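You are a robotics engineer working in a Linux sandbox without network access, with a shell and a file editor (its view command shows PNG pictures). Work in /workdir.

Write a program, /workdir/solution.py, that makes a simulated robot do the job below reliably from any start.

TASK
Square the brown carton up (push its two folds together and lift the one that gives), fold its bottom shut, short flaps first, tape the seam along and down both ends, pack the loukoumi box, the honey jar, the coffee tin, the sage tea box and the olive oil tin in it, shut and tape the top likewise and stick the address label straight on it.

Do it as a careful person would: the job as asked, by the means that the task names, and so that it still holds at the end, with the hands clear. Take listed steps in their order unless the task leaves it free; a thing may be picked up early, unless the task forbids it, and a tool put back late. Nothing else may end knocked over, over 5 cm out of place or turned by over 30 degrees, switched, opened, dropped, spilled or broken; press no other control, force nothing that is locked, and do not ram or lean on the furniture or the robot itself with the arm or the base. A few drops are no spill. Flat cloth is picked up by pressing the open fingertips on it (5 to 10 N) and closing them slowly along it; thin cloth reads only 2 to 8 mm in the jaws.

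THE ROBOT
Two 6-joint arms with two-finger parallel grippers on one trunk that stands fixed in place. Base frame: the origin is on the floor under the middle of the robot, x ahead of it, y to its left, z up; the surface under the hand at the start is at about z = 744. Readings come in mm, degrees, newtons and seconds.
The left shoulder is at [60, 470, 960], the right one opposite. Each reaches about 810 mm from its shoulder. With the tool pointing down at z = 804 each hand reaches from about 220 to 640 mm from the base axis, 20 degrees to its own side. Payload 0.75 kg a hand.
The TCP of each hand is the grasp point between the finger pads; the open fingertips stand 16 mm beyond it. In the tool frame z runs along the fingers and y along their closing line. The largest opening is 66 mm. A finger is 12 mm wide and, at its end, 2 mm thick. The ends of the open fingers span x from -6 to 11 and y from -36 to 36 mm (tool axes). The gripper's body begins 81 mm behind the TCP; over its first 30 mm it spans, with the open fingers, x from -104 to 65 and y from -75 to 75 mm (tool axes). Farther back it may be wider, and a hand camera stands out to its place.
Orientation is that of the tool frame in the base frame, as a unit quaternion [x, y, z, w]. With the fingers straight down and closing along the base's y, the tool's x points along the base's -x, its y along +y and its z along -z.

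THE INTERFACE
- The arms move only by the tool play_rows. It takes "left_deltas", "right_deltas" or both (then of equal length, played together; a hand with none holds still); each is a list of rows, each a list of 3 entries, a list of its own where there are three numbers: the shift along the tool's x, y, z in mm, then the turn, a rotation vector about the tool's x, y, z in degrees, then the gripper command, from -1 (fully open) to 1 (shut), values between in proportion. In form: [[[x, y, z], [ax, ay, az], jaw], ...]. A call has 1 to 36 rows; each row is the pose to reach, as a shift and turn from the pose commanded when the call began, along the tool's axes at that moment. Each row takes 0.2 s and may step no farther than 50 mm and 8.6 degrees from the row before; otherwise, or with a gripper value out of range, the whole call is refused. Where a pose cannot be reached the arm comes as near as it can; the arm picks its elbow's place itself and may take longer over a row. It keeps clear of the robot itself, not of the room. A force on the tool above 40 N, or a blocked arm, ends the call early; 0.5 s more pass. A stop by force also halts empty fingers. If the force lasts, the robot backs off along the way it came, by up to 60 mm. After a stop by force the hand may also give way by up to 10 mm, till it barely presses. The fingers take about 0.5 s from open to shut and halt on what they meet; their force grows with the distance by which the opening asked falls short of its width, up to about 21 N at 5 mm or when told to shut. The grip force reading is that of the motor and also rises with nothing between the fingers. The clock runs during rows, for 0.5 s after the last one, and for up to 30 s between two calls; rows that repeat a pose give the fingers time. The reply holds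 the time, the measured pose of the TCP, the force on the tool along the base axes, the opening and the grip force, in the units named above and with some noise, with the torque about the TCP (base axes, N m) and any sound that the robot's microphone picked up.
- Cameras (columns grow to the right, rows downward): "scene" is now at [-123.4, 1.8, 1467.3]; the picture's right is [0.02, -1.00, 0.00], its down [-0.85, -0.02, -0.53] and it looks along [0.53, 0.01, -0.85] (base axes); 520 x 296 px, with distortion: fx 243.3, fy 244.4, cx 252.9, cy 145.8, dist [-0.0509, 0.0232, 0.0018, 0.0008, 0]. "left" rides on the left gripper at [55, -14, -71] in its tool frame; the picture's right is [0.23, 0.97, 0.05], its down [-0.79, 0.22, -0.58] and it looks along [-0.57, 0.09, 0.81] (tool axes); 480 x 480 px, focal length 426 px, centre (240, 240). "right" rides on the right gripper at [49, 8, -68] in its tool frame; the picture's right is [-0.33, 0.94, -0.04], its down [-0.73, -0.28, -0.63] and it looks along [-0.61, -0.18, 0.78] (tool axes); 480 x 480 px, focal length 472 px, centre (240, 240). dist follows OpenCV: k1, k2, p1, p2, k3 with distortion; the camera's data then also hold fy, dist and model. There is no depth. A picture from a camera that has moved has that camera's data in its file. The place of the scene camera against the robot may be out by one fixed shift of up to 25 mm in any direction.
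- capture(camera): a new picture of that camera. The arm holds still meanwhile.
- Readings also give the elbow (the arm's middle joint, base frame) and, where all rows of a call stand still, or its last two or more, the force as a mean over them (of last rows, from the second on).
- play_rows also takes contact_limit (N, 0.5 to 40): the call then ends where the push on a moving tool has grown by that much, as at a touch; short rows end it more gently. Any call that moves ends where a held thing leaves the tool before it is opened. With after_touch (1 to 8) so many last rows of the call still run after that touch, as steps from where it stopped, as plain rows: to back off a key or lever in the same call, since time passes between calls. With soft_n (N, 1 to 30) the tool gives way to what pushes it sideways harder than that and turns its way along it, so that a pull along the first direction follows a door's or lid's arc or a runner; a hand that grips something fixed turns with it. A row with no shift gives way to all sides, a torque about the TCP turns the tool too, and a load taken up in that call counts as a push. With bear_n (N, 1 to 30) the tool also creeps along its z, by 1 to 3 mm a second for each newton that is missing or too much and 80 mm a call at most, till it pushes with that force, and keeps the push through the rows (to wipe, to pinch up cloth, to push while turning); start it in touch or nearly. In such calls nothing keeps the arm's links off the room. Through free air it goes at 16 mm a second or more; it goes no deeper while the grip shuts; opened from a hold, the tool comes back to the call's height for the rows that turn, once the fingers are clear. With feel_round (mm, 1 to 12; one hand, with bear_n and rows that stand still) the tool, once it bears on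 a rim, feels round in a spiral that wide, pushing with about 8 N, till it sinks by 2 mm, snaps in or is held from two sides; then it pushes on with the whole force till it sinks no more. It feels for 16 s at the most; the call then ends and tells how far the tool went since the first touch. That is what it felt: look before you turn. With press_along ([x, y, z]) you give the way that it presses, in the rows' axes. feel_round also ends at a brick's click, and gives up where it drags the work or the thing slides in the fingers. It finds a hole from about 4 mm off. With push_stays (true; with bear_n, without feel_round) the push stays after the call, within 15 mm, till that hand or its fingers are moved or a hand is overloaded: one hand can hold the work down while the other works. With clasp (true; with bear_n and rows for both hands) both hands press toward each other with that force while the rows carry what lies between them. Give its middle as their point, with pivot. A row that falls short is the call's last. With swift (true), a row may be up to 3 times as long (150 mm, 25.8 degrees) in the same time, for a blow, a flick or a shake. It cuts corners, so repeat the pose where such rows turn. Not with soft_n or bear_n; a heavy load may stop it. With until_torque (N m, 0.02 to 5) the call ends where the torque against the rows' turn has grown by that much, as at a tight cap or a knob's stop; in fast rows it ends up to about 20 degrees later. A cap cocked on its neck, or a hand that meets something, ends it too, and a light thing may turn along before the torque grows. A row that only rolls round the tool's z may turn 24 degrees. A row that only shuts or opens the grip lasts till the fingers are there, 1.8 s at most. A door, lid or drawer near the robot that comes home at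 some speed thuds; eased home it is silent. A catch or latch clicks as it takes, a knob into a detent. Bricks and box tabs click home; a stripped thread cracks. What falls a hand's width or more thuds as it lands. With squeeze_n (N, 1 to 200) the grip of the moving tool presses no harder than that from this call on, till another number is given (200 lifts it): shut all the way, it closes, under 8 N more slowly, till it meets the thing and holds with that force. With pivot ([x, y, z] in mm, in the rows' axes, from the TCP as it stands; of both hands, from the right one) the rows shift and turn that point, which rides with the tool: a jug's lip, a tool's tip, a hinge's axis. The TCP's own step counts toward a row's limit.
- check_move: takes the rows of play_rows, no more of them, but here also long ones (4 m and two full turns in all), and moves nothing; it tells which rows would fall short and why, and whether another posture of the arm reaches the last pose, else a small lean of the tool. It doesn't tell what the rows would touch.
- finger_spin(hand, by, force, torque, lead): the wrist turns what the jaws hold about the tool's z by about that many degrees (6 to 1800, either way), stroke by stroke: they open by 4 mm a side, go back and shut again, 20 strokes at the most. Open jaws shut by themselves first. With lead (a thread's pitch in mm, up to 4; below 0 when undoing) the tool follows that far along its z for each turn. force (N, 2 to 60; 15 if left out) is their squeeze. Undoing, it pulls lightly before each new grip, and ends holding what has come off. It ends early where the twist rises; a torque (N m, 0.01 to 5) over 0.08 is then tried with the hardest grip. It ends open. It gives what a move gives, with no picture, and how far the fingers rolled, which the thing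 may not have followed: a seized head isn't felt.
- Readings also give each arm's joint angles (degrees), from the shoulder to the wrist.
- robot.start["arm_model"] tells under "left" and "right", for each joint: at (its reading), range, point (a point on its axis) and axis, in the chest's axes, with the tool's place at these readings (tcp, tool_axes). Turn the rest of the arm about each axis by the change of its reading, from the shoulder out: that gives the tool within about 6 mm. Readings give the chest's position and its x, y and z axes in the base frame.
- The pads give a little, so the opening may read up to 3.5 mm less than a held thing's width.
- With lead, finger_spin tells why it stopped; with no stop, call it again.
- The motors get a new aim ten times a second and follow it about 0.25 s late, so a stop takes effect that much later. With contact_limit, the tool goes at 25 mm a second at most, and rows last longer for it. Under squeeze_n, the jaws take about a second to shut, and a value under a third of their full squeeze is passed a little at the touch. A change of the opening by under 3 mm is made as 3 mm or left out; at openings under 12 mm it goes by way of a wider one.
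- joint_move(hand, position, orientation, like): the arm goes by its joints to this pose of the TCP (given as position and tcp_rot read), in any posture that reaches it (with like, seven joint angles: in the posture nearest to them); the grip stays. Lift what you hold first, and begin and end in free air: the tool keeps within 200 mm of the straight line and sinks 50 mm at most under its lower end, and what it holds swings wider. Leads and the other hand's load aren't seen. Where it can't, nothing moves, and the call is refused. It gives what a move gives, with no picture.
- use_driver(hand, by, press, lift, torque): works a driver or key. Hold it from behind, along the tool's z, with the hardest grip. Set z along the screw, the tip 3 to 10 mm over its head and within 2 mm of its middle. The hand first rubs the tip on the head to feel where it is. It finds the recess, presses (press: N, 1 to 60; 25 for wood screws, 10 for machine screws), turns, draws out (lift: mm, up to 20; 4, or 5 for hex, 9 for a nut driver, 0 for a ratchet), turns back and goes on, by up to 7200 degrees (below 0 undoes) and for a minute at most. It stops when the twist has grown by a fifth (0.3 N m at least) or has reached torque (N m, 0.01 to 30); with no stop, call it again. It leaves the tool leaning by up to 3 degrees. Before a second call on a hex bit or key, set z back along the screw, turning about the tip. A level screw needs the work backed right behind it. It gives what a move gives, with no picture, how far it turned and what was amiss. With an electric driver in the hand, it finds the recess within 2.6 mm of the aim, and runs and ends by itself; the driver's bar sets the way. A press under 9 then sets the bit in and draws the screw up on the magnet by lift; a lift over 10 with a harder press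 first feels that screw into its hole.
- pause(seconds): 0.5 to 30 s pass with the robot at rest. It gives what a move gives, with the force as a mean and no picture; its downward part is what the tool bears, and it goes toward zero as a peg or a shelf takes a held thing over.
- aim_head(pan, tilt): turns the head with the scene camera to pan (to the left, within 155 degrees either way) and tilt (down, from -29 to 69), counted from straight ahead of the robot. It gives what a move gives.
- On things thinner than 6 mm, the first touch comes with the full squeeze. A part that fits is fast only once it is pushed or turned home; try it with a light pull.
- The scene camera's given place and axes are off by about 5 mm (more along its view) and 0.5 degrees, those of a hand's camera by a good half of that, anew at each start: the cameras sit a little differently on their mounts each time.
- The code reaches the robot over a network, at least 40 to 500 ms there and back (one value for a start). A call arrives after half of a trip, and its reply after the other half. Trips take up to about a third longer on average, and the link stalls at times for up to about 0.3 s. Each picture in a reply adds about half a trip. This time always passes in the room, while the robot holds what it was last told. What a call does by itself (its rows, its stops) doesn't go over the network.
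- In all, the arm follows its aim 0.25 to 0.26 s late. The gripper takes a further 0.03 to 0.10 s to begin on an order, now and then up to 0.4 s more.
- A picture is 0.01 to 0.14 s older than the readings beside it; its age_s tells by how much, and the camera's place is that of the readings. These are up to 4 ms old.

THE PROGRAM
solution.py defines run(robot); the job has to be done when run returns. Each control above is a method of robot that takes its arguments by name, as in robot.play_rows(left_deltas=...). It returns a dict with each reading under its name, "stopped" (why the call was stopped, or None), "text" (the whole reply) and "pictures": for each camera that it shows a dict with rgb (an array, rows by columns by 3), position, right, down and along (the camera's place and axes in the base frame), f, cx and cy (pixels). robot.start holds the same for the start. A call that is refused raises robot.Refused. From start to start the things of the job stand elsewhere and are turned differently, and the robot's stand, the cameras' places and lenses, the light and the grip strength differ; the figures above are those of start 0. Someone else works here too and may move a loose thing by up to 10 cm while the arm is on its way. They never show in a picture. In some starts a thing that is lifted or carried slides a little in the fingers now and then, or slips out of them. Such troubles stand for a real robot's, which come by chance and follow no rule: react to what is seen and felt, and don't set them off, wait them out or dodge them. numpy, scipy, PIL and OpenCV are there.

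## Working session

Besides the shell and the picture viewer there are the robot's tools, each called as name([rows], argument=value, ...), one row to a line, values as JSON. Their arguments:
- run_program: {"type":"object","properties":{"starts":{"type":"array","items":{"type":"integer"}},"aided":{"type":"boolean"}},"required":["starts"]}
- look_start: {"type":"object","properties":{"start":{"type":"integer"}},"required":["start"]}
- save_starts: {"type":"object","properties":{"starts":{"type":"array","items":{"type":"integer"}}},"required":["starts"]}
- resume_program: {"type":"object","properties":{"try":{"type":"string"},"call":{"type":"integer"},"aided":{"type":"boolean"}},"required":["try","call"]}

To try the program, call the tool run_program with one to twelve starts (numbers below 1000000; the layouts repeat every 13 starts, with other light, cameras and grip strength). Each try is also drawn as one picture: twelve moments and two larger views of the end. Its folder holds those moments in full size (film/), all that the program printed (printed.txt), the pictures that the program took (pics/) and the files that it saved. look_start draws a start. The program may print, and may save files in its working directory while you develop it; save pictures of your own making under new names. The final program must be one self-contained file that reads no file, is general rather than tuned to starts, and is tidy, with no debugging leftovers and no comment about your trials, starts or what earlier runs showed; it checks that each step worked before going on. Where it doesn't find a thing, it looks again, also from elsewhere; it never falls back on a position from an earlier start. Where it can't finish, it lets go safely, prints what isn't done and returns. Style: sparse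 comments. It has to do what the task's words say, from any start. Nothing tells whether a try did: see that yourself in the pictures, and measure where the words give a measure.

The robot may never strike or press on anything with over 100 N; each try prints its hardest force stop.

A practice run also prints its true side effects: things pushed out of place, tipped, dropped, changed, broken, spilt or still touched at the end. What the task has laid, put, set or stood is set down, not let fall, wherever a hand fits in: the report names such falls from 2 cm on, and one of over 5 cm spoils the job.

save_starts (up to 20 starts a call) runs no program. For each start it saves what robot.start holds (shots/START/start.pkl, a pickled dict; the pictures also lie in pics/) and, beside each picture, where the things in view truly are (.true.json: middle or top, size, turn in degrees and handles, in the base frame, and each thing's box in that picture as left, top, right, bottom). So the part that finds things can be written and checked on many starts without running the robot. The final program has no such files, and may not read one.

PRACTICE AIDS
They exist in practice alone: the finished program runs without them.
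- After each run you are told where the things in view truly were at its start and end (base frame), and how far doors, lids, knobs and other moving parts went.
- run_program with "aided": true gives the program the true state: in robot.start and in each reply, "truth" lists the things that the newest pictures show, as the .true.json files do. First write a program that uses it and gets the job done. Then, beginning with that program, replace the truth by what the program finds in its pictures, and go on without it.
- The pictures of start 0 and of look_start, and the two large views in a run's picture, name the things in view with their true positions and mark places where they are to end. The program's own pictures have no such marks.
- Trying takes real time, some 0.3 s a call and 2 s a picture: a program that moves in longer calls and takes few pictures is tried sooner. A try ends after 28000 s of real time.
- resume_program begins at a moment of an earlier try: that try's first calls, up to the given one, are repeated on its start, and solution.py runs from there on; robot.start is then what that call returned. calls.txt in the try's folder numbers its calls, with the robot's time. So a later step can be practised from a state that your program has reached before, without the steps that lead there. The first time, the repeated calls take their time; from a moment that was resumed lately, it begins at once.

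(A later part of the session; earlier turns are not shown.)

```bash
cd /workdir && cat src/tape.py
```

```text
# ---------------------------------------------------------------- taping

# In the gun's own axes: toward the nose, toward the roll's side and up, from the table under its middle.
HANDLE, ROLLER = vec(-92, -16.5, 29), vec(138, -52, 29)


class Taping(Shutting):
    def gun_path(self, inward, first, swing):
        """From the gun's place up till it hangs from the jaws; it turns in them while its nose rests on the table."""
        home = self.things[GUN]
        nose = vec(*home.p[:2], self.table) + turn_z(home.yaw) @ (HANDLE + 200 * X)
        near = inward * unit((shoulder("right") - home.p) * [1, 1, 0])
        steps = ((85, 0, first, 0), (40, 0, first, 0), (0, 0, first, 0), (80, 0, (first + 45) / 2, swing / 2),
                 (156, 0, 45, swing), (206, .4, 28, swing), (246, 1, 0, swing))
        return [Way(nose - 200 * turn_z(home.yaw + turn)[:, 0] + up * Z + share * near, leaning(tilt, home.yaw + turn))
                for up, share, tilt, turn in steps]

    def take_gun(self):
        arm = self.right
        self.see_thing(GUN)
        lying = self.room.pop(GUN)
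        kinds = grid((0, 50, 100, 160, -50), (45, 35, 25, 12, 0), (0, 20, -20))
        self.gun_ways, q = self.choose(arm, [self.gun_path(*kind) for kind in kinds], self.carton.boxes(), 66,
                                       np.abs(kinds - [0, 45, 0]) @ [0.02, 0.05, 0.15])
        self.travel(arm, q[0], self.carton.boxes() + lying, OPEN)
        self.check_thing(GUN)
        self.move(arm, self.gun_ways[1], step=12, free=True)
        self.move(arm, self.gun_ways[2], step=10)
        self.grasp(arm, "tape gun", 22, 5)
        arm.load, arm.load_at = 2.0, vec(-40, 16, 40)
        self.move(arm, *self.gun_ways[3:5], step=8)
        arm.load, arm.load_at = 3.5, vec(0, 16, 125)
        self.move(arm, *self.gun_ways[5:], step=12)
        R = turn_y(5) @ np.column_stack([Z, Y, -X])
        self.gun = -R @ HANDLE, R
        self.see_gun()

    def gun_way(self, roller, lean, toward, push=NO_PUSH):
        """The roller at this place, its axis level, the handle leaning toward a heading."""
        p, R = self.gun
        go = turn_z(toward)[:, 0]
        axis = np.cross(Z, go)
        tool = rot(axis, lean) @ np.column_stack([-Z, -go, axis]) @ R.T
        self.right.push_at = p + R @ ROLLER
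        return Way(roller - tool @ self.right.push_at, tool, push=push)

    def swing_gun(self, roller, lean):
        """Brings the roller over the carton with the gun hanging all the way."""
        (p, R), aim, c = self.gun, self.right.aim, self.carton
        nose, _, axis = (aim.R @ R).T
        go = unit(np.cross(axis, Z))
        now = np.r_[aim.p + aim.R @ (p + R @ ROLLER), np.degrees(np.arctan2(-nose @ go, -nose[2])), heading(go)]
        goal = np.r_[roller, lean, now[4] + wrap(c.yaw - now[4])]
        vias = [goal + np.r_[c.R @ vec(s, 10, n), -less, 0] for s, n, less in product((170, 230), (0, -50, -100), (10, 25))]
        options = [[self.gun_way(g[:3], *g[3:]) for g in (*np.linspace(now, via, 6)[1:], *np.linspace(via, goal, 6)[1:])]
                   for via in vias]
        ways, _ = self.choose(self.right, options, c.boxes(), least=-8, here=True)
        self.move(self.right, *ways, step=18, turn=4, free=True)

    def put_gun_back(self):
        arm, ways = self.right, self.gun_ways
        self.move(arm, ways[6], ways[5], back(ways[4], 0, 15), step=14, turn=4)
        arm.load, arm.load_at = 2.0, vec(-40, 16, 40)
        self.move(arm, ways[3], back(ways[2], 0, 2), step=8)
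        arm.load, arm.push_at, arm.held, self.gun = 0.0, np.zeros(3), [], None
        self.jaws(arm, OPEN)
        self.move(arm, back(ways[2], 0, 100))
        self.see_thing(GUN)

    def hold_seam(self):
        c, arm = self.carton, self.left
        kinds = grid((45, 60, 68), (0, 12, 25), (0, 180))
        options = [[tip_at(c.middle + (55 + up) * Z - (90 - 33 * sind(skew)) * c.R[:, 0], leaning(tilt, c.yaw + skew, roll),
                           push=-push * Z) for up, push in ((80, 0), (40, 0), (0, 4), (0, 12))] for tilt, skew, roll in kinds]
        shut = c.folded(90, 90, 90)
        boxes = [c.boxes(), [], [], touched(shut.boxes(), 60)]
        ways = self.approach(arm, options, boxes, OPEN, costs=0.25 * kinds[:, 1], room=8, least=-2)
        self.check_carton()
        self.move(arm, *ways, step=8)
        self.carton = shut

    def lay_strip(self):
        """Tape from beyond the seam's middle to its right end and down that wall."""
        self.take_gun()
        self.hold_seam()
        c, arm = self.see_carton(), self.right
        a, top = c.R[:, 0], c.middle + 64.5 * Z
        self.swing_gun(top - 40 * a + 35 * Z, 38)
        self.see_gun()

        def way(s, z, lean, down=0, against=0):
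            return self.gun_way(top + s * a + z * Z, lean, c.yaw, -down * Z - against * a)

        def roll(*steps):
            self.move(arm, *[way(*step) for step in steps], step=6, turn=4)

        roll((-40, 4, 38))
        level = 0
        for s in (-40, -40, -38, 0, 122):
            roll((s, level, 37.2 - s / 54, 7))
            level -= np.clip(1.3 * (arm.aim.p - arm.p)[2], -1, 3) * (s < 100)
        self.spy()
        leans = vec(88, 85, 82, 79)
        options = [[way(128, -1, 52), way(120, -26, lean), way(120, -60, lean)] for lean in leans]
        ways, _ = self.choose(arm, options, costs=88 - leans, mate=False, here=True)
        lean, wall = leans[options.index(ways)], 134
        roll((128, level / 2 - 1, 52, 4, 1), (137, -8, 74, 1, 1), (139, -26, lean, 1))
        for z in (-26, -28, -39, -50, -60):
            roll((wall, z, lean, 1, 6.5))
            wall -= np.clip(1.3 * (arm.aim.p - arm.p) @ a, -1, 6)
        self.debug(lean, wall, level)
        self.spy()
        roll((160, -59, lean - 5), (175, -60, 30), (235, -45, 15))
        self.move(self.left, back(self.left.aim, 0, 15), back(self.left.aim, 40, 80))
        self.put_gun_back()
        self.check_strip()

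    def check_strip(self):
        c = self.carton
        self.face(self.right, c.middle + c.R @ vec(300, -200, 0), c.middle + c.R @ vec(80, -45, 0), c.boxes())
        self.see_carton()
        patches = [(range(s, s + 40, 3), [-52.5], side * np.arange(5, 11)) for s in (-20, 65) for side in (1, -1)]
        patches.append(([124], range(-33, -20, 2), range(-8, 9, 2)))
        warmth = [self.contrast(grid(s, z, n), grid(s, z, (-62, -54, -46, 46, 54, 62)), [1, -0.5, 0]) for s, z, n in patches]
        self.debug(100 * vec(*warmth))
        expect(min(warmth) > 0.035, "the tape does not lie along the seam and down the end")
```

```bash
cd /workdir && cat src/motion.py src/plan.py
```

```text
# ---------------------------------------------------------------- motion

class Trouble(Exception):
    """A step did not work."""


def expect(holds, otherwise):
    if not holds:
        raise Trouble(otherwise)


SAG = vec(0, .17, .09, .75, .48, 1.5)          # degrees per N m of the arm's own weight
GIVE = vec(.7, .25, .2, .9, .7, 2.5)           # degrees per N m of outer load
RUB = vec(.12, .31, .39, .25, .25, .25)        # degrees by which a joint trails
RUB_LOAD = vec(0, .065, .03, 0, 0, 0)
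OPEN, SHUT, TIP = -1.0, 1.0, 16.0
DOWN = frame(-Z, x=-X)
NO_PUSH = np.zeros(3)


def jaw_for(width):
    return float(np.clip(1 - width / 33.0, -1, 1))


class Way:
    """A waypoint: the TCP's true pose, the jaw command and the force to exert there."""

    def __init__(self, p, R, jaw=None, push=NO_PUSH):
        self.p, self.R, self.jaw, self.push = np.asarray(p, float), R, jaw, np.asarray(push, float)


def tip_at(point, R, jaw=None, push=NO_PUSH):
    return Way(point - TIP * R[:, 2], R, jaw, push)


class Arm:
    def __init__(self, name, start):
        self.name, self.side = name, SIDE[name]
        self.trim = np.zeros(len(SPREAD))
        self.read(start)
        camera, R = View(start["pictures"][name]), Rotation.from_quat(start[name + "_tcp_rot"]).as_matrix()
        self.mount = R.T @ (camera.p - start[name + "_position"]), R.T @ camera.R
        self.aim, self.aim_q = Way(self.p, self.R, OPEN), self.q.copy()
        self.sent, self.gripped = None, False
        self.trail, self.bias, self.rub = np.zeros(6), np.zeros(6), RUB.copy()
        self.load, self.load_at, self.push_at, self.held = 0.0, np.zeros(3), np.zeros(3), []

    def read(self, reply):
        n = self.name
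        q = np.delete(reply[n + "_joint angles"], 2)
        _, _, p, R = chain(n, q)
        told = Rotation.from_quat(reply[n + "_tcp_rot"]).as_matrix()
        self.q = q + joint_step(n, q, np.r_[reply[n + "_position"] - p, logm(told @ R.T)])
        self.true_q = self.q + joint_error(self.trim, own_weight(n, self.q))
        _, _, p, self.R = chain(n, self.true_q)
        self.p = p + self.trim[6:9]
        self.force, self.width = vec(*reply[n + "_ft_force"]), reply[n + "_grip_width"]

    @property
    def tip(self):
        return self.p + TIP * self.R[:, 2]

    def solve(self, p, R, near=None, slack=1.0):
        """The posture for this pose that is nearest to near, if it is within the limits."""
        qs = postures(self.name, p - self.trim[6:9], R)
        if near is not None:
            qs = sorted(qs, key=lambda q: np.abs(wrap(q - near)).sum())[:1]
        qs = [q for q in qs if margin(q - self.trim[:6]) >= slack]
        return qs[0] if qs else None

    def learn(self, share):
        """Makes up from now on for a share of what the joints have just missed their aim by."""
        miss = np.clip(joint_step(self.name, self.q, np.r_[self.aim.p - self.p, logm(self.aim.R @ self.R.T)]), -1.2, 1.2)
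        self.bias = np.clip(self.bias + share / 2 * miss, -1.2, 1.2)
        self.rub = np.clip(self.rub + share / 2 * miss * self.trail, 0, 1.5)

    def command(self, q, way, trail):
        """The pose to ask for so that the soft joints come to rest at q."""
        weight = own_weight(self.name, q)
        outer = torques(self.name, q, way.p + way.R @ self.load_at, -self.load * Z)
        outer -= torques(self.name, q, way.p + way.R @ self.push_at, way.push)
        asked = q - joint_error(self.trim, weight) - SAG * weight - GIVE * outer + self.bias
        asked += (self.rub + RUB_LOAD * np.abs(weight + outer)) * trail
        return chain(self.name, np.clip(asked, LIMITS[:, 0] + 0.3, LIMITS[:, 1] - 0.3))[2:]


class Rig:
    def __init__(self, robot):
        self.robot = robot
        self.left, self.right = Arm("left", robot.start), Arm("right", robot.start)
        self.arms = (self.left, self.right)

    def call(self, name, **args):
        try:
            reply = getattr(self.robot, name)(**args)
        except self.robot.Refused as why:
            raise Trouble(f"{name} was refused: {why}")
        if "left_position" in reply:
            for arm in self.arms:
                arm.read(reply)
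        return reply

    def jump(self, arm, p, R, q=None):
        """Goes by the joints, through free air."""
        q = arm.solve(p, R) if q is None else q
        if q is None:
            raise Trouble(f"out of the {arm.name} hand's reach")
        way = Way(p, R, arm.aim.jaw)
        trail = np.clip(arm.trail + (q - arm.aim_q) / 0.15, -1, 1)
        self.send(arm, (way, q, trail, arm.command(q, way, trail)))

    def send(self, arm, row):
        _, q, _, (p, R) = row
        reply = self.call("joint_move", hand=arm.name, position=p.tolist(), like=np.insert(q, 2, 0).tolist(),
                          orientation=Rotation.from_matrix(R).as_quat().tolist())
        arm.aim, arm.aim_q, arm.trail, arm.sent = row
        self.check(reply, [arm])

    def resume(self, arm):
        if arm.sent is None:
            self.jump(arm, arm.aim.p, arm.aim.R, arm.aim_q)

    def check(self, reply, arms):
        why = reply["stopped"] or next((key for key in reply if "out of reach" in key), None)
        if why:
            self.left.sent = self.right.sent = None
            for arm in arms:
                arm.aim, arm.aim_q = Way(arm.p, arm.R, arm.aim.jaw), arm.true_q
            raise Trouble(f"the arm was {why.split(';')[0]}")

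    def move(self, arm, *ways, **how):
        self.move_both({arm: ways}, **how)

    def move_both(self, paths, step=25.0, turn=6.0, free=False, **options):
        """Straight lines through the waypoints, which the hands reach together; free: they end touching nothing."""
        for arm in paths:
            self.resume(arm)
        rows = {arm: [(arm.aim, arm.aim_q, arm.trail, arm.sent)] for arm in paths}
        for k in range(max(map(len, paths.values()))):
            legs = {arm: (rows[arm][-1][0], ways[min(k, len(ways) - 1)]) for arm, ways in paths.items()}
            n = max(max(norm(b.p - a.p) / step, norm(logm(a.R.T @ b.R)) / turn, norm(b.push - a.push) / 3, 1)
                    for a, b in legs.values())
            n = int(np.ceil(n - 1e-6))
            for arm, (a, b) in legs.items():
                spin = logm(a.R.T @ b.R)
                for t in np.arange(1, n + 1) / n:
                    way = Way(a.p + t * (b.p - a.p), a.R @ expm(t * spin), a.jaw if b.jaw is None else b.jaw,
                              a.push + t * (b.push - a.push))
                    _, before, trail, _ = rows[arm][-1]
                    q = arm.solve(way.p, way.R, before)
                    if q is None or np.abs(q - before).max() > 45:
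                        raise Trouble(f"out of the {arm.name} hand's reach")
                    trail = np.clip(trail + (q - before) / 0.15, -1, 1)
                    rows[arm].append((way, q, trail, arm.command(q, way, trail)))
        self.play(rows, options)
        for arm in paths if free else ():
            arm.learn(0.85)

    def play(self, rows, options):
        k = 1
        while k < len(next(iter(rows.values()))):
            steps = [(r, r[k][3][0] - r[k - 1][3][0], logm(r[k - 1][3][1].T @ r[k][3][1])) for r in rows.values()]
            if all(norm(shift) < 48 and norm(turn) < 8.3 for _, shift, turn in steps):
                k += 1
                continue
            for r, shift, turn in steps:
                p, R = r[k - 1][3]
                r.insert(k, (*r[k][:3], (p + shift / 2, R @ expm(turn / 2))))
        total, first = len(next(iter(rows.values()))), 1
        while first < total:
            end = first + 1
            while end < min(total, first + 36) and all(
                    norm(logm(arm.sent[1].T @ r[end][3][1])) < 150 for arm, r in rows.items()):
                end += 1
            deltas = {}
            for arm, r in rows.items():
                p0, R0 = arm.sent
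                deltas[arm.name + "_deltas"] = [[(R0.T @ (p - p0)).tolist(), logm(R0.T @ R).tolist(), way.jaw]
                                                for way, _, _, (p, R) in r[first:end]]
            reply = self.call("play_rows", **deltas, **options)
            gave = re.search(r"row (\d+).*held thing left", reply["stopped"] or "")
            if gave and not any(arm.gripped for arm in rows):
                # A flap that gives way between the fingers ends the call like a lost load.
                end = min(end, first + int(gave[1]))
                for arm in self.arms:
                    if arm.sent:
                        self.send(arm, rows[arm][end - 1] if arm in rows else (arm.aim, arm.aim_q, arm.trail, arm.sent))
            else:
                for arm, r in rows.items():
                    arm.aim, arm.aim_q, arm.trail, arm.sent = r[end - 1]
                self.check(reply, rows)
            first = end

    def jaws(self, arm, jaw, rows=3, **options):
        arm.gripped = False
        self.move(arm, *[Way(arm.aim.p, arm.aim.R, jaw, arm.aim.push)] * rows, **options)

    def grasp(self, arm, name, width, slack, squeeze=200):
        self.jaws(arm, SHUT, 7, squeeze_n=squeeze)
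        expect(abs(arm.width - width) < slack, f"missed the {name}")
        arm.gripped = True

    def look(self, arm=None):
        camera = arm.name if arm else "scene"
        return View(self.call("capture", camera=camera)["pictures"][camera], arm)


# ---------------------------------------------------------------- planning

class Box:
    def __init__(self, p, R, size, touch=0.0):
        """touch: how far up from their tips the fingers may meet it."""
        self.p, self.R, self.half, self.touch = np.asarray(p, float), R, np.asarray(size, float) / 2, touch


def touched(boxes, depth=15.0):
    return [Box(b.p, b.R, 2 * b.half, depth) for b in boxes]


def distance(p, boxes):
    return np.min([np.linalg.norm(np.maximum(np.abs((p - b.p) @ b.R) - b.half, 0), axis=-1) for b in boxes], 0)


PLATFORM = Box((-150, 0, 730), np.eye(3), (670, 1470, 266))    # with the margin that the robot keeps from it
STRIDE = vec(.6, .6, .5, .2, .25, .15)                          # checks for each degree that a joint turns
FINGER_LEVELS = vec(1, 8, 16, 25, 36, 48, 61, 78)
PALM = [(x, y, -86, 14) for x in (-10, 10) for y in (-62, -38, -13, 13, 38, 62)] + \
       [(x, y, z, 17) for x, z in ((-91, -112), (-72, -120)) for y in (-9, 9)] + \
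       [(-48, 0, -125, 14), (-10, 0, -116, 32), (0, 0, -155, 36), (0, 0, -200, 30)]


def hand_balls(arm, width):
    """Balls that fill the hand and its load: tool-frame centre, radius and distance from the fingertips."""
    balls = []
    for h in FINGER_LEVELS:
        r, wide = min(1 + 0.15 * h, 10), 22 if h > 70 else 6 + 0.35 * h
        balls += [(2 + x * (wide - r), y * (width / 2 + 0.1 * min(h, 61) + r), TIP - h, r, h)
                  for x in (-1, 1) for y in (-1, 1)]
    lens = arm.mount[0] - 11 * arm.mount[1][:, 2]
    rest = PALM + [(*lens, 15), (lens[0] - 20, lens[1], -86, 8)] + list(arm.held)
    return np.array(balls + [(*b, 999) for b in rest])


def arm_balls(arm, q, width):
    balls = hand_balls(arm, width)
    elbow, wrist, p, R = chain(arm.name, q)
    t = np.linspace(0.12, 1, 8)[:, None]
    elbow, wrist = elbow[..., None, :], wrist[..., None, :]
    centres = np.concatenate([p[..., None, :] + balls[:, :3] @ np.swapaxes(R, -1, -2), wrist + t * (elbow - wrist),
                              elbow + t[:6:2] * (shoulder(arm.name) - elbow)], -2)
    return centres + arm.trim[6:9], np.r_[balls[:, 3], [30] * 7, [45] * 4], np.r_[balls[:, 4], [999] * 11]


def leaning(tilt, toward, roll=0):
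    """Tool axes: fingers tilted from straight down toward a heading, camera below them when not rolled."""
    return turn_z(toward) @ turn_y(180 - tilt) @ turn_z(roll)


def back(way, by, up=0.0, jaw=None):
    return Way(way.p - by * way.R[:, 2] + up * Z, way.R, jaw)


class Planner(Rig):
    leeway = 6.0

    def __init__(self, robot):
        super().__init__(robot)
        self.table, self.room = None, {}
        self.random = np.random.default_rng(0)

    def other(self, arm):
        return self.left if arm is self.right else self.right

    def obstacles(self):
        return sum(self.room.values(), [PLATFORM])

    def clearance(self, arm, q, boxes=(), width=None, mate=None):
        """The least gap between the arm at the postures q and the room, these boxes and the other arm."""
        c, r, level = arm_balls(arm, q, arm.width if width is None else width)
        c = c.astype(np.float32)
        gap = (c[..., 2] - r - self.table)[..., level > 30].min(-1)
        for b in [*self.obstacles(), *boxes]:
            d = np.abs((c - b.p.astype(np.float32)) @ b.R.astype(np.float32)) - b.half.astype(np.float32)
            out = np.maximum(d, 0)
            d = np.sqrt(np.einsum("...i,...i", out, out)) - r
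            gap = np.minimum(gap, d[..., level > b.touch].min(-1))
        if mate is not False:
            other = self.other(arm)
            mate_q, mate_width = mate or (other.aim_q, other.width)
            k, s, _ = arm_balls(other, mate_q, mate_width)
            c, r, k, s = c[..., 8:, :], r[8:], k[..., 8:, :].astype(np.float32), s[8:]
            d = (c * c).sum(-1)[..., None] + (k * k).sum(-1)[..., None, :] - 2 * c @ np.swapaxes(k, -1, -2)
            gap = np.minimum(gap, ((np.sqrt(np.abs(d)) - s).min(-1) - r).min(-1) - 12)
        return gap

    def choose(self, arm, options, boxes=(), width=None, costs=0.0, room=15.0, least=2.0, mate=None, here=False):
        """The best of several paths of equal length, and its postures.

        boxes may hold one list for each waypoint; with here, the path goes on from the arm's present posture."""
        expect(options, f"no place for the {arm.name} hand")
        p, R = np.array([[w.p for w in o] for o in options]), np.array([[w.R for w in o] for o in options])
        q = postures(arm.name, p - arm.trim[6:9], R)
        run = np.concatenate([np.broadcast_to(arm.aim_q, q[:, :, :1].shape), q], 2)
        steps = np.abs(np.diff(run, axis=2)).max(-1)
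        slack, bent, elbow = margin(q - arm.trim[:6]).min(-1), np.abs(q[..., 4]).min(-1), q[..., 2].min(-1)
        score = 0.5 * np.minimum(slack - 10, 0) + 0.3 * np.minimum(bent - 25, 0) + 0.3 * np.minimum(elbow - 50, 0)
        score -= costs + 0.01 * steps.sum(-1) + 0.01 * np.abs(q[..., 3]).max(-1)
        score[(slack < 2.5) | (bent < 8) | (steps[..., 0 if here else 1:].max(-1, initial=0) > 75)] = -np.inf
        order = np.argsort(-score, axis=None)
        score, q = score.ravel(), q.reshape(-1, *q.shape[2:])
        order, best, nearest = order[np.isfinite(score[order])], (-np.inf, None), -np.inf
        for first in range(0, len(order), 40):
            batch = order[first:first + 40]
            if score[batch[0]] <= best[0]:
                break
            if len(boxes) and isinstance(boxes[0], list):
                mates = [mate and (np.atleast_2d(mate[0])[min(k, len(np.atleast_2d(mate[0])) - 1)], mate[1])
                         for k in range(len(boxes))]
                gap = np.min([self.clearance(arm, q[batch, k], b, width, mates[k]) for k, b in enumerate(boxes)], 0)
            else:
                gap = self.clearance(arm, q[batch], boxes, width, mate).min(-1)
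            total = np.where(gap >= least, score[batch] + np.minimum(gap - room, 0), -np.inf)
            nearest = max(nearest, gap.max())
            if total.max() > best[0]:
                best = total.max(), batch[total.argmax()], gap[total.argmax()]
        if best[1] is None:
            raise Trouble(f"no room for the {arm.name} hand ({nearest:.0f} mm)")
        self.rating = best[0], best[2]
        return options[best[1] % len(options)], q[best[1]]

    def route(self, arm, goal, boxes, width):
        """Postures that lead to the goal without a collision."""
        ends = np.array([arm.aim_q, goal])
        gaps = self.clearance(arm, ends, boxes, width)

        def advance(a, b, room):
            """The last free posture on the straight way from a to b."""
            path = np.linspace(a, b, int(np.abs(b - a) @ STRIDE) + 2)
            need = np.minimum(room, (gaps - 2 + room / 20 * np.abs(path[:, None] - ends) @ STRIDE).min(1))
            twist = np.cumsum(np.abs(path[:, 4]) < 10) * abs(path[1, 3] - path[0, 3])
            for k in range(0, len(path), 40):
                bad = (self.clearance(arm, path[k:k + 40], boxes, width) < need[k:k + 40]) | (twist[k:k + 40] > 18)
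                if bad.any():
                    return path[max(k + bad.argmax() - 4, 0)]
            return b

        def shortened(path, room):
            path = [path[0], *[q for a, b in zip(path, path[1:]) for q in np.linspace(a, b, 4)[1:]]]
            kept = [0]
            while kept[-1] < len(path) - 1:
                kept.append(next((k for k in range(len(path) - 1, kept[-1] + 1, -1)
                                  if advance(path[kept[-1]], path[k], room) is path[k]), kept[-1] + 1))
            return [path[k] for k in kept]

        for room, patience in ((25.0, 60), (14.0, 100), (6.0, 2000)):
            if advance(arm.aim_q, goal, room) is goal:
                return list(ends)
            trees = [[ends[0]]], [[ends[1]]]
            for n in range(patience):
                aim = ends[0] + (goal - ends[0]) * np.clip(self.random.random() + 0.25 * self.random.normal(size=6), 0, 1)
                aim += min(0.4 + n / 30, 1.6) * (self.random.normal(size=6) * vec(15, 15, 18, 25, 30, 25) + vec(-6, -18, 0, 0, 0, 0))
                aim = np.clip(aim, LIMITS[:, 0] + 8, LIMITS[:, 1] - 8)
                for tree in trees[::1 if n % 2 else -1]:
                    branch = min(tree, key=lambda b: norm((b[-1] - aim) * STRIDE))
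                    aim = advance(branch[-1], aim, room)
                    tree.append(branch + [aim])
                if trees[0][-1][-1] is trees[1][-1][-1]:
                    return shortened(shortened(trees[1][-1] + trees[0][-1][-2::-1], room)[::-1], room)
        raise Trouble(f"no free way for the {arm.name} arm")

    def travel(self, arm, goal, boxes=(), jaw=None, pace=1.0):
        """Goes to a posture by the joints, around what is in the way."""
        self.resume(arm)
        jaw = arm.aim.jaw if jaw is None else jaw
        corners = self.route(arm, goal, boxes, max(arm.width, 33 * (1 - jaw)))
        rows = [(arm.aim, arm.aim_q, arm.trail, arm.sent)]
        for a, b in zip(corners, corners[1:]):
            _, _, p, R = chain(arm.name, np.linspace(a, b, 21))
            turn = max(norm(logm(u.T @ v)) for u, v in zip(R, R[1:]))
            n = max(20 * np.linalg.norm(np.diff(p, axis=0), axis=1).max() / 35, 20 * turn / 5.8, np.abs(b - a).max() / 9)
            for q in np.linspace(a, b, int(n / pace) + 2)[1:]:
                _, _, p, R = chain(arm.name, q)
                way = Way(p + arm.trim[6:9], R, jaw)
                trail = np.clip(rows[-1][2] + (q - rows[-1][1]) / 0.15, -1, 1)
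                rows.append((way, q, trail, arm.command(q, way, trail)))
        self.play({arm: rows}, {})
        if np.abs(arm.true_q - goal).max() > 30 or norm(arm.p - arm.aim.p) > 8 or norm(logm(arm.R.T @ arm.aim.R)) > 2.5:
            self.jump(arm, arm.aim.p, arm.aim.R, goal)
        arm.learn(0.5)

    def approach(self, arm, options, boxes=(), jaw=None, least=2.0, **how):
        """Chooses a path, if need be one that grazes something, and goes to its beginning; gives the rest of it."""
        width = None if jaw is None else 33 * (1 - jaw)
        try:
            ways, q = self.choose(arm, options, boxes, width, least=least, **how)
        except Trouble:
            ways, q = self.choose(arm, options, boxes, width, least=least - self.leeway, **how)
        self.travel(arm, q[0], boxes[0] if len(boxes) and isinstance(boxes[0], list) else boxes, jaw)
        return ways[1:]

    def withdraw(self, arm, boxes):
        """Backs the hand straight out of whatever it is in."""
        paths = []
        for by, up in ((0, 1), (0.4, 0.9), (0.7, 0.7), (0.9, 0.3), (1, 0), (1, -0.15)):
            ways, gaps = [], [self.clearance(arm, arm.aim_q, boxes)]
            while gaps[-1] < 25 and len(ways) < 16:
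                way = back(ways[-1] if ways else arm.aim, 14 * by, 14 * up)
                q = arm.solve(way.p, way.R, arm.aim_q, 2)
                if q is None:
                    break
                ways.append(way)
                gaps.append(self.clearance(arm, q, boxes))
            paths.append((sum(np.minimum(gaps, 3) - 3) + min(gaps[-1], 25), ways))
        self.move(arm, *max(paths, key=lambda path: path[0])[1], step=10)

    def start_both(self, plans, boxes, jaw):
        """Brings both hands to the beginnings of their paths; gives the rest of these."""
        for arm, (_, q) in plans.items():
            if self.clearance(arm, q[0]) < min(15, self.clearance(arm, q[0], mate=False)) and arm is self.left:
                self.park(self.right, boxes)
            self.travel(arm, q[0], boxes, jaw)
        return {arm: ways[1:] for arm, (ways, _) in plans.items()}

    def park(self, arm, boxes=(), jaw=None):
        home = Way(vec(330, 480 * arm.side, 1040), DOWN)
        if norm(arm.aim.p - home.p) > 1:
            self.approach(arm, [[home]], boxes, jaw)

    def face(self, arm, eye, target, boxes=()):
        """Points the hand's camera at the target from about this place."""
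        options, costs = [], []
        inward = unit((shoulder(arm.name) - eye) * [1, 1, 0])
        for shift in (0, 40, 80, 130, 200):
            for rise in (0, 50, -50):
                at = eye + shift * inward + rise * Z
                for roll in range(0, 360, 20):
                    R = frame(target - at, x=vec(.3, .9, .1)) @ turn_z(roll) @ arm.mount[1].T
                    options.append([Way(at - R @ arm.mount[0], R)])
                    costs.append(0.15 * (shift + abs(rise)))
        self.approach(arm, options, boxes, None if arm.held else OPEN, costs=np.array(costs), room=35, least=15)
        return arm
```

```bash
cd /workdir && cat src/sight.py src/pack.py
```

```text
# ---------------------------------------------------------------- looking

# Postures from which the hands see the table with their joints spread widely.
SURVEY = {"left": [(-11, -29, 129, 15, 68, -82), (2, 7, 119, 52, 76, -38), (-6, 1, 123, -103, -26, -7),
                   (37, 40, 75, -88, -20, -14), (57, -41, 154, -65, 44, -9), (44, 5, 96, -39, 48, -19),
                   (53, 0, 93, -41, 81, -78), (49, 7, 119, 8, -20, -158), (69, 53, 45, -49, 97, -160),
                   (74, 40, 69, -91, 80, -22), (64, 32, 73, -10, 58, 75), (15, 1, 93, 44, 82, 77)],
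          "right": [(-41, 10, 128, 45, 94, -19), (3, -6, 115, -26, 56, -117), (30, 34, 55, 7, 65, -114),
                    (69, 51, 48, -64, 101, -157), (52, -8, 97, -40, 86, -74), (48, 7, 134, -62, 80, 30),
                    (37, 6, 89, 9, 50, 66), (29, -4, 142, -82, -48, 158), (-15, 1, 130, 78, 48, 135),
                    (8, -10, 102, 46, 82, 78), (-31, -1, 118, 61, 67, 33), (-18, 12, 103, 74, 87, 3)]}


def clear_of_arms(view, arms):
    """The pixels that the robot and what it holds do not cover."""
    mask = np.zeros(view.free.shape, np.uint8)
    for arm in arms:
        centres, radii, _ = arm_balls(arm, arm.true_q, arm.width)
        depth = (centres - view.p) @ view.R[:, 2]
        sizes = (radii + (5 if view.hand == arm.name else 13)) * view.focal[0] / np.maximum(depth, 1)
        for u, size in zip(view.project(centres)[depth > radii + 8], sizes[depth > radii + 8]):
            cv2.circle(mask, tuple(u.round().astype(int).tolist()), int(size) + 1, 1, -1)
    if not view.hand:
        cv2.fillPoly(mask, [view.project([(x, y * side, 830) for x, side in ((155, 1), (-20, -1))
                                          for y in range(-700, 701, 100)]).round().astype(np.int32)], 1)
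    return mask == 0


class Sight(Planner):
    def __init__(self, robot):
        super().__init__(robot)
        self.cameras = self.carton = self.gun = self.label = None
        self.blue, self.things, self.moved, self.clutter = {}, {}, set(), np.zeros((0, 2))
        self.sights, self.guesses = [], []

    def look(self, arm=None):
        view = super().look(arm)
        if self.cameras:
            self.cameras.place([view])
            view.tones = tones(view.rgb) - self.blue[view.hand]
        view.free = clear_of_arms(view, self.arms)
        return view

    def tour(self):
        self.table = 744.0
        self.room = {"low": [Box((500, 0, 770), np.eye(3), (900, 2400, 160))],
                     "far": [Box((850, 0, 880), np.eye(3), (420, 2400, 270))]}
        for arm in self.arms:
            self.park(arm, jaw=OPEN)
        self.call("aim_head", pan=-9, tilt=50)
        views = []
        for arm in self.arms:
            for q in SURVEY[arm.name]:
                self.travel(arm, vec(*q))
                views.append(self.look(arm))
            self.park(arm)
        return views + [self.look()]

    def survey(self):
        views = self.tour()
        found = adjust(views[:-1], feature_tracks(views[:-1]))
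        expect(found, "the hand cameras show too little to calibrate the arms")
        self.cameras = Cameras(*found[:2])
        self.take_stock(views)
        for arm in self.arms:
            arm.trim = self.cameras.x[self.cameras.columns(arm.name)]
            self.jump(arm, arm.aim.p, arm.aim.R, arm.solve(arm.aim.p, arm.aim.R, arm.aim_q))

    def take_stock(self, views):
        """Finds the table's colour and all things, and trues the cameras on them."""
        middle = grid(range(330, 720, 8), range(-620, 380, 8), [self.table])
        for hand in ("left", "right", None):
            seen = np.vstack([pick(tones(v.rgb) * v.free[..., None], v.project(middle)) for v in views if v.hand == hand])
            seen = seen[seen[:, 2] > 4.3]
            cool = seen[:, 1] - seen[:, 0]
            self.blue[hand] = np.median(seen[cool > np.percentile(cool, 80) - 0.12], 0)
        for v in views:
            v.tones = tones(v.rgb) - self.blue[v.hand]
        flat = find(carton_model(Carton((400, -150, self.table + BOARD), turn_z(-90), 2.7), 0.1, height=10), views[::2],
                    range(-160, 200, 20), range(-140, 160, 20), range(-40, 41, 8), reaches=(35, 25, 18, 12, 8, 5))
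        fit([flat], views, (30, 20, 12, 8), self.cameras)
        expect(flat.match > 0.3, "the carton is not to be seen")
        self.table = flat.carton(flat.x).p[2] - BOARD
        rest = without(views, flat.shape(flat.x))
        models = [self.search(name, rest) for name in (GUN, LABEL, *GOODS)]
        models = [m for m in models if m.match > 0.35]
        fit([flat, *models], views, (8, 5, 4, 3), self.cameras)
        self.carton = flat.carton(flat.x)
        self.table = self.carton.p[2] - BOARD
        leaflet = find(leaflet_model(self.table), rest, range(560, 1060, 20), range(-500, 200, 20), range(-24, 25, 12),
                       reaches=(80, 60, 45, 30, 18, 12, 8))
        R = turn_z(leaflet.x[2]) @ turn_y(29)
        self.room = {"leaflet": [Box(vec(*leaflet.x[:2], self.table) + R @ vec(60, 0, 151), R, (140, 450, 320))]}
        for m in models:
            self.note(m.thing(m.x))
        self.map_table(views)
        return flat, leaflet, models  # DEV

    def search(self, name, views):
        """Looks for a thing wherever such a thing may be."""
        size = {GUN: (307, 125, 58), LABEL: (76, 114, 0.2)}.get(name) or GOODS[name][0]
        size = self.things[name].size if name in self.things else size
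        model = thing_model(Thing(name, (0, 0, self.table + (75.5 if name == LABEL else size[2] / 2)), 0, size),
                            0.001 if name in self.things else 0.06)
        if name == GUN:
            return find(model, views, range(230, 780, 16), range(-780, -330, 16), range(-84, 109, 12), range(-60, 61, 20))
        if name == LABEL:
            return find(model, views, range(350, 800, 10), range(-120, 400, 10), range(-135, -44, 15))
        return find(model, views, range(200, 800, 8), range(-260, 520, 8), spins=range(0, 180, 180 if size[0] == size[1] else 30))

    def note(self, thing):
        R = turn_z(thing.yaw)
        self.things[thing.name], self.room[thing.name] = thing, [thing.box()]
        if thing.name == GUN:
            self.room[GUN] = [Box(thing.p + R @ vec(*at, 0), R, size) for at, size in GUN_BLOCKS]
        if thing.name == LABEL:
            self.room["feeder"] = [Box(thing.p + R @ vec(0, 25.5, -38.5), R, (120, 118, 74))]
        return thing

    def map_table(self, views):
        """Notes the places at which there is no table, or something unknown on it."""
        xs, ys = range(100, 1000, 10), range(-1000, 800, 10)
        places = grid(xs, ys, [self.table])
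        seen = np.array([pick(v.free, v.project(places)) * (1 if v.hand else 2) for v in views])
        blue = np.array([pick(painted(v, ("table",)), v.project(places)) for v in views])
        bare = ((seen * blue).sum(0) > 0.4 * seen.sum(0) + 0.1).reshape(len(xs), -1).astype(np.uint8)
        _, parts, stats, _ = cv2.connectedComponentsWithStats(cv2.morphologyEx(bare, cv2.MORPH_OPEN, np.ones((4, 4))))
        large = 1 + np.flatnonzero(stats[1:, 4] > 0.25 * stats[1:, 4].max())
        top = cv2.fillConvexPoly(0 * bare, cv2.convexHull(cv2.findNonZero(np.isin(parts, large).astype(np.uint8))), 1)
        known = (distance(places, self.obstacles() + self.carton.boxes()) < 60).reshape(bare.shape)
        strange = cv2.morphologyEx(((bare == 0) & ~known).astype(np.uint8), cv2.MORPH_OPEN, np.ones((3, 3)))
        self.clutter = places[((top == 0) | (strange > 0)).ravel(), :2]

    def table_at(self, p):
        return np.linalg.norm(self.clutter - p[:2], axis=1).min() - 5

    def room_at(self, p):
        return min(self.table_at(p), distance(p, self.obstacles()))

    def glance(self, target, radius):
        """Pictures from the head and from each hand that faces the target."""
        views = [self.look()]
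        for arm in self.arms:
            to = (target - arm.p) @ arm.R - arm.mount[0]
            if unit(to) @ arm.mount[1][:, 2] > cosd(24 + np.degrees(np.arctan2(radius, norm(to)))):
                views.append(self.look(arm))
        return views

    def others(self, name=None):
        """The shapes of what stands on the table, but for one thing."""
        models = [thing_model(thing) for key, thing in self.things.items() if key != name and key in self.room]
        return [part for m in models for part in m.shape(m.x)]

    def see_carton(self, opening=1.5):
        c = self.carton
        flaps = [0.1 if c.flaps[wall, HEAD] > 89.5 else 0.6 + abs(c.flaps[wall, HEAD]) / 12 for wall in range(4)]
        model, views = carton_model(c, opening, flaps), without(self.glance(c.middle, 110), self.others())
        best = copy(model)
        fit([best], views, (26, 20, 14, 10, 7, 5, 3))
        if best.match < 0.6:
            span = range(-140, 141, 14)
            best = max(best, find(model, views, span, span, range(-30, 31, 10)), key=lambda m: m.match)
        expect(best.match > 0.45, "the carton is not as expected")
        self.carton, self.sights, self.guesses = best.carton(best.x), views, []
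        return self.carton

    def carton_states(self):
        """The states that the carton may be in once it is let go."""
        states = [c for c in (self.carton, *self.guesses) if c]
        for c in states[:1]:
            if not c.lying:
                states += [c.folded(*flaps) for flaps in ((0, 50, 0), (0, 86, 52), (52, 86, 52))]
            elif c.stand > 100:
                states += [c.but(opening=2.7), c.but(opening=33), c.but({(LEFT, HEAD): 36}, 81)]
        return states

    def find_carton(self):
        """After a mishap: which of the states that the carton may be in it is in, and where."""
        found = []
        at, boxes = vec(*self.carton.middle[:2], self.table + 60), [Box((450, -170, self.table), np.eye(3), (440, 500, 540))]
        hands = [self.look(self.face(arm, at + vec(-70, 250 * arm.side, 330), at, boxes)) for arm in self.arms]
        for arm in self.arms:
            self.park(arm, boxes)
        views, span = without([self.look(), *hands], self.others()), range(-140, 141, 14)
        for c in self.carton_states():
            flaps = [0.1 if c.opening < 10 or min(c.flaps[w, HEAD] for w in range(4)) > 89.5 else 8] * 4
            model = find(carton_model(c, 0.1 + 4 * (c.opening > 10), flaps), views, span, span, range(-40, 41, 10))
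            found.append((model.match, model.carton(model.x)))
        match, carton = max(found, key=lambda f: f[0])
        expect(match > 0.45, "the carton is not as expected")
        self.carton, self.guesses = carton, []

    def check_carton(self):
        """Makes sure that nobody has moved the carton, and keeps track of the other things."""
        c, view = self.carton, self.look()
        model = carton_model(c, 0.5, [0.1 + abs(c.flaps[wall, HEAD]) / 20 for wall in range(4)])
        fit([model], without([view], self.others()), (20, 14, 10, 7, 5))
        self.debug("still", 100 * model.match, model.tries, model.x[:3])  # DEV
        expect(model.match > 0.3 and norm(model.x[:3] * [1, 1, 2]) < 10 or model.tries < 40, "the carton has moved")
        views = without([view], carton_parts(c))
        for name in self.things.keys() & self.room.keys():
            old = thing_model(self.things[name])
            fit([old], views, (6, 5))
            if old.match < 0.3 and old.tries > 14:
                new = self.search(name, without(views, self.others(name)))
                if new.match > 0.5 and new.hits > old.hits + 16 and 12 < norm(new.x[:2] - old.mean[:2]) < 130:
                    self.debug("lost", name, 100 * new.match, new.x[:3], self.things[name].p)  # DEV
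                    self.moved.add(self.note(new.thing(new.x)).name)

    def contrast(self, patch, around, weights):
        """How much a patch of the carton (in its axes) stood out in the latest pictures."""
        c, found = self.carton, [0]
        for v in self.sights:
            pixels = [v.project(c.middle + points @ c.R.T) for points in (patch, around)]
            normal = c.R @ (np.sign(patch[0]) * (np.ptp(patch, axis=0) == 0))
            seen = [pick(v.tones @ weights, u)[pick(v.free, u) > 0.99] for u in pixels]
            if unit(v.p - c.middle - c.R @ patch[0]) @ normal > 0.25 and all(len(s) > 0.4 * len(u) for s, u in zip(seen, pixels)):
                found.append(np.median(seen[0]) - np.median(seen[1]))
        return max(found)

    def see_thing(self, name):
        """Where the thing is now; if it has been moved, the hands have a closer look."""
        if name in self.things.keys() - self.moved and self.in_place(name, without([self.look()], carton_parts(self.carton))):
            return self.note(self.things[name])
        self.moved.discard(name)
        return self.seek(name)

    def in_place(self, name, views):
        """False only where the pictures show that it is not."""
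        model = thing_model(self.things[name])
        fit([model], views, (12, 8, 5))
        return model.match > 0.35 and norm((model.x - model.mean)[:2]) < 6 or model.tries < 14

    def check_thing(self, name):
        if not self.in_place(name, without(self.glance(self.things[name].p, 0), carton_parts(self.carton))):
            self.moved.add(self.note(self.things[name]).name)
            raise Trouble(f"the {name} has moved")

    def seek(self, name):
        boxes, views = self.carton.boxes() + [Box((500, 0, self.table), np.eye(3), (900, 2000, 160))], []
        self.room.pop(name, None)
        for arm in self.arms:
            self.park(arm, self.carton.boxes(), OPEN)
        views.append(self.look())
        for sight in ([], [(400, 250), (600, 200)], [(400, -100), (600, -100), (450, -550)]):
            for x, y in sight:
                at = vec(x, y, self.table)
                views.append(self.look(self.face(self.left if y > 0 else self.right, at + vec(-90, 0, 380), at, boxes)))
            model = self.search(name, without(views, carton_parts(self.carton) + self.others(name)))
            if model.match > 0.25:
                at = model.thing(model.x).p
                arm = self.left if at[1] > 0 else self.right
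                for side in (-40, 40):
                    eye = at + 130 * turn_z(heading(shoulder(arm.name) - at) + side)[:, 0] + 240 * Z
                    views.append(self.look(self.face(arm, eye, at, boxes)))
                self.park(arm, boxes)
                model = self.search(name, without(views, carton_parts(self.carton)))
                if model.match > 0.4:
                    return self.note(model.thing(model.x))
        raise Trouble(f"the {name} is not to be seen")

    def confirm(self, arm, thing, slack=12):
        """By how much the thing lies off its noted place, as the hand above it sees it."""
        model = thing_model(thing)
        model.spread[:3] = 6
        fit([model], without([self.look(arm)], carton_parts(self.carton)), (14, 10, 6, 4, 3))
        seen = self.things[thing.name] = model.thing(model.x)
        if model.match < 0.15 and model.tries > 15 or max(norm(seen.p - thing.p), abs(seen.yaw - thing.yaw)) > slack:
            self.moved.add(self.note(seen).name)
            raise Trouble(f"the {thing.name} has moved")
        return seen.p - thing.p

    def see_gun(self):
        """How the gun hangs in the jaws, but for its droop, which goes when the roller bears."""
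        arm, (p, R) = self.right, self.gun

        def hang(x):
            turn = expm(vec(x[3], x[2], 0))
            return turn @ p + vec(x[0], 0, x[1]), turn @ R

        def shape(x):
            p, R = hang(x)
            return gun_parts(arm.p + arm.R @ p, arm.R @ R)

        model, arm.held = Model(shape, [0, 0, 0, 0], [4, 4, 6, 1], "orange", "red"), []
        near, views = copy(model), self.glance(model.points(model.x).mean(0), 60)
        for m, used in ((model, views), (near, views[-1:])):
            fit([m], used, (26, 20, 14, 10, 7, 5, 3))
        expect(model.match > 0.12 and arm.width > 15, "the tape gun is not in the hand as expected")
        share = min(0.7, near.hits / 40)
        self.hang_gun(*hang((model.x + share * (near.x - model.x)) * [1, 1, 1, 0]))

    def hang_gun(self, p, R):
        self.gun, self.right.held = (p, R), [(*(p + R @ ball[:3]), ball[3]) for ball in GUN_BALLS]


# ---------------------------------------------------------------- packing

# Where each thing goes in the carton (along, across), and the heading, tilt and sideways lean with which the hand fits in.
LAYOUT = {"loukoumi box": (75, 17, 78, 26, 18), "honey jar": (-72, -39, 230, 33, 0), "coffee tin": (8, -40, 232, 32, 0),
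          "sage tea box": (25, 36, 90, 27, 0), "olive oil tin": (-57, 37, 123, 27, 0)}


def grip(thing, tilt, toward, lean=0):
    """The way down to a grip near the thing's top; with a lean, it comes down beside its place and is turned in on one edge."""
    flat = turn_z(toward)
    M = rot(flat[:, 0], -lean)
    middle = thing.p + (np.abs(M @ flat)[2] - Z) @ thing.size / 2 * Z
    way = Way(middle + (thing.size[2] / 2 - 5 - 0.0022 * tilt ** 2) * M[:, 2], M @ leaning(tilt, toward))
    return [Way(way.p + flat @ vec(-0.7 * lean, lean, up), turn_z(-1.1 * lean) @ way.R) for up in (75, 35 - 1.6 * lean)] + [way]


def carrying(thing, there, tilt, start, turn, height, lean=0):
    """The path that takes a thing there, with its foot at this height between."""
    take, put = grip(thing, tilt, start), grip(there, tilt, start + turn, lean)
    a, b = take[-1].p, put[0].p
    level = a[2] + height - thing.p[2] + thing.size[2] / 2
    over = [Way(vec(*(a + t * (b - a))[:2], level), grip(there, tilt, start + t * turn, t * t * lean)[0].R)
            for t in np.linspace(0, 1, 7)]
    return take + over + put


class Packing(Handling):
    def carry(self, arm, thing, plan, width, gape, release):
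        (ways, q), boxes = plan, self.carton.boxes() + [thing.box()]
        self.park(self.other(arm), boxes)
        self.travel(arm, q[0], boxes, jaw_for(gape))
        self.check_carton()
        self.move(arm, ways[1], step=10, free=True)
        off = self.confirm(arm, thing)
        ways = [Way(w.p + off, w.R) for w in ways[:4]] + ways[4:]
        self.move(arm, back(ways[2], 0, 25), ways[2], step=9)
        self.grasp(arm, thing.name, width, 8, 10 if "box" in thing.name else 15)
        try:
            self.move(arm, *ways[3:-3], step=20, free=True)
            self.move(arm, ways[-3], step=12, free=True)
            self.move(arm, *ways[-2:], step=9)
            expect(arm.width > width - 9, f"the {thing.name} has slipped out")
            expect(arm.p[2] < arm.aim.p[2] + 14, f"the {thing.name} does not go down")
        except Trouble:
            if arm.width > width - 9:
                k = min(range(3, len(ways) - 3), key=lambda k: norm(ways[k].p - arm.p))
                self.move(arm, *ways[k:1:-1], step=12)
            raise
        self.jaws(arm, jaw_for(release), squeeze_n=200)
        self.move(arm, back(ways[-1], 0, 35), ways[-3], ways[-4], step=14)

    def berth(self, thing):
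        """The thing at its place in the carton, and the hand's tilt, heading and lean there."""
        c, (s, n, toward, tilt, lean) = self.carton, LAYOUT[thing.name]
        changes = grid((-4, 0, 4), (-8, -4, 0, 4, 8), (-8, -4, 0, 4, 8))
        floor = vec(*c.middle[:2], self.table + 6 + thing.size[2] / 2)
        kinds = [(thing.at(floor + c.R @ vec(s, 0, n + a), 0), tilt + d, c.yaw + toward + b, lean) for a, b, d in changes]
        options = [[back(grip(*kind)[0], 0, up) for up in range(85, -76, -32)] for kind in kinds]
        ways, _ = self.choose(self.right, options, c.boxes(), min(66, thing.size[1] + 20),
                              np.abs(changes) @ [0.4, 0.1, 0.1] * (1 + lean / 3), room=8, least=-8, mate=False)
        return kinds[options.index(ways)]

    def plan_packing(self, thing, there, tilt, toward, lean):
        options = [carrying(thing, there, tilt, start, (toward - start) % 360 - around, self.table + 205, lean)
                   for start in thing.yaw + np.arange(0, 360, 20 if thing.round else 180) for around in (0, 360)]
        return self.choose(self.right, options, [self.carton.boxes()] * 9 + [[]] * 4, 66, mate=False, room=8, least=3)

    def handovers(self, thing, berth):
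        """Free places within both hands' reach from which the right hand can pack this thing."""
        spots, places = [], []
        for x, y in product(range(240, 560, 25), range(-150, 180, 25)):
            p = vec(x, y, thing.p[2] - 1)
            room = min(self.room_at(p), distance(p, self.carton.boxes()) - 45) - thing.size[0] / 2
            if room > 8:
                spots.append((max(norm(p - shoulder(hand)) for hand in SIDE) - 2 * min(room, 45), *p))
        for (cost, *p), yaw in product(sorted(spots)[:40], range(0, 180, 180 if thing.round else 20)):
            with suppress(Trouble):
                self.plan_packing(thing.at(p, yaw), *berth)
                places.append((thing.at(p, yaw), 0.03 * cost - self.rating[0]))
            if len(places) > (8 if thing.round else 30):
                break
        return places

    def draw_out(self, thing):
        """Takes a hemmed-in thing by one end and draws it along the table into the open."""
        arm, boxes, box = self.left, self.carton.boxes(), thing.box()
        rim = box.p + (grid((-1, -.5, 0, .5, 1), (-1, 0, 1), [0]) * box.half) @ box.R.T
        rim, u = np.vstack([rim, rim + 50 * Z]), box.R[:, 0]

        def room(shift):
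            gaps = [distance(rim + t * shift, self.obstacles() + boxes).min() for t in np.linspace(0, 1, 6)]
            return min(gaps[-1], self.table_at(box.p + shift) - 30) * (min(gaps) >= min(gaps[0] - 1, 8))

        shift = max((far * turn_z(a)[:, 0] for a in range(0, 360, 15) for far in (20, 35, 50)), key=room)
        kinds, options = grid((0, 15, 30, 45), (0, 180), (-.7, -.4, .4, .7), (0, -12, 12)), []
        for tilt, turn, end, lean in kinds:
            way = grip(thing, tilt, thing.yaw + turn)[2]
            options.append([Way(way.p + end * box.half[0] * u + t * shift + up * Z, rot(u, lean) @ way.R)
                            for t, up in ((0, 75), (0, 50), (0, 25), (0, 0), (1, 2), (1, 75))])
        ways, q = self.choose(arm, options, boxes, 66, np.abs(kinds) @ [0.02, 0, 3, 0.25], room=8, least=-4, mate=False)
        self.park(self.right, boxes)
        self.travel(arm, q[0], boxes + [box], OPEN)
        self.check_thing(thing.name)
        self.move(arm, ways[2], step=10, free=True)
        self.move(arm, ways[3], step=8)
        self.grasp(arm, thing.name, thing.size[1], 8, 6)
        self.move(arm, ways[4], step=6)
        self.jaws(arm, OPEN, squeeze_n=200)
        self.move(arm, ways[5])
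        self.things[thing.name] = thing.at(thing.p + shift, thing.yaw)
        self.confirm(arm, self.things[thing.name], 99)
        self.park(arm, boxes + [self.things[thing.name].box()])

    def bring_near(self, thing, berth):
        boxes, places, plans = self.carton.boxes(), self.handovers(thing, berth), []
        expect(places, f"no place from which to pack the {thing.name}")
        sides = [0] if thing.round or thing.size[0] > 60 else [0, 90]
        for arm, tilt, side, play in product(self.arms, (12, 28, 42, 56, 70), sides, (26, 11)):
            width = thing.size[0 if side else 1]
            gape = min(width + play, 66)
            skews = [0] if thing.round or gape < width + 20 else [0, -20, 20]
            starts = list(product(thing.yaw + side + np.arange(0, 360, 15 if thing.round else 180), skews))
            ends = [(there, there.yaw + side + k, cost) for there, cost in places
                    for k in range(0, 360, 30 if thing.round else 180)]
            with suppress(Trouble):
                takes = [grip(thing, tilt, start + skew) for start, skew in starts]
                costs = np.array([0.4 * abs(skew) for _, skew in starts])
                start = sum(starts[takes.index(self.choose(arm, takes, boxes, gape, costs, 10, 1, False)[0])])
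                merit = self.rating[0] - 0.1 * tilt + 0.3 * (gape - width)
                if all(merit > plan[0] for plan in plans):
                    paths = [carrying(thing, there, tilt, start, wrap(end - start), self.table + 100) for there, end, _ in ends]
                    plan = self.choose(arm, paths, boxes, gape, np.array([e[2] for e in ends]), 10, 1, False)
                    plans.append((merit + self.rating[0], arm, plan, ends[paths.index(plan[0])][0], width, gape))
        if not plans:
            expect(not thing.round, f"no way to fetch the {thing.name}")
            return self.draw_out(thing)
        _, arm, plan, there, width, gape = max(plans, key=lambda p: p[0])
        self.carry(arm, thing, plan, width, gape, gape)
        self.note(there.at(there.p + Z, there.yaw))
        self.park(self.left, boxes)

    def pack(self, name):
        for _ in range(4):
            thing = self.see_thing(name)
            del self.room[name]
            berth, plan = self.berth(thing), None
            with suppress(Trouble):
                plan = self.plan_packing(thing, *berth)
            if plan:
                return self.carry(self.right, thing, plan, thing.size[1], 66, thing.size[1] + 12)
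            self.bring_near(thing, berth)
        raise Trouble(f"no way to pack the {name}")
```

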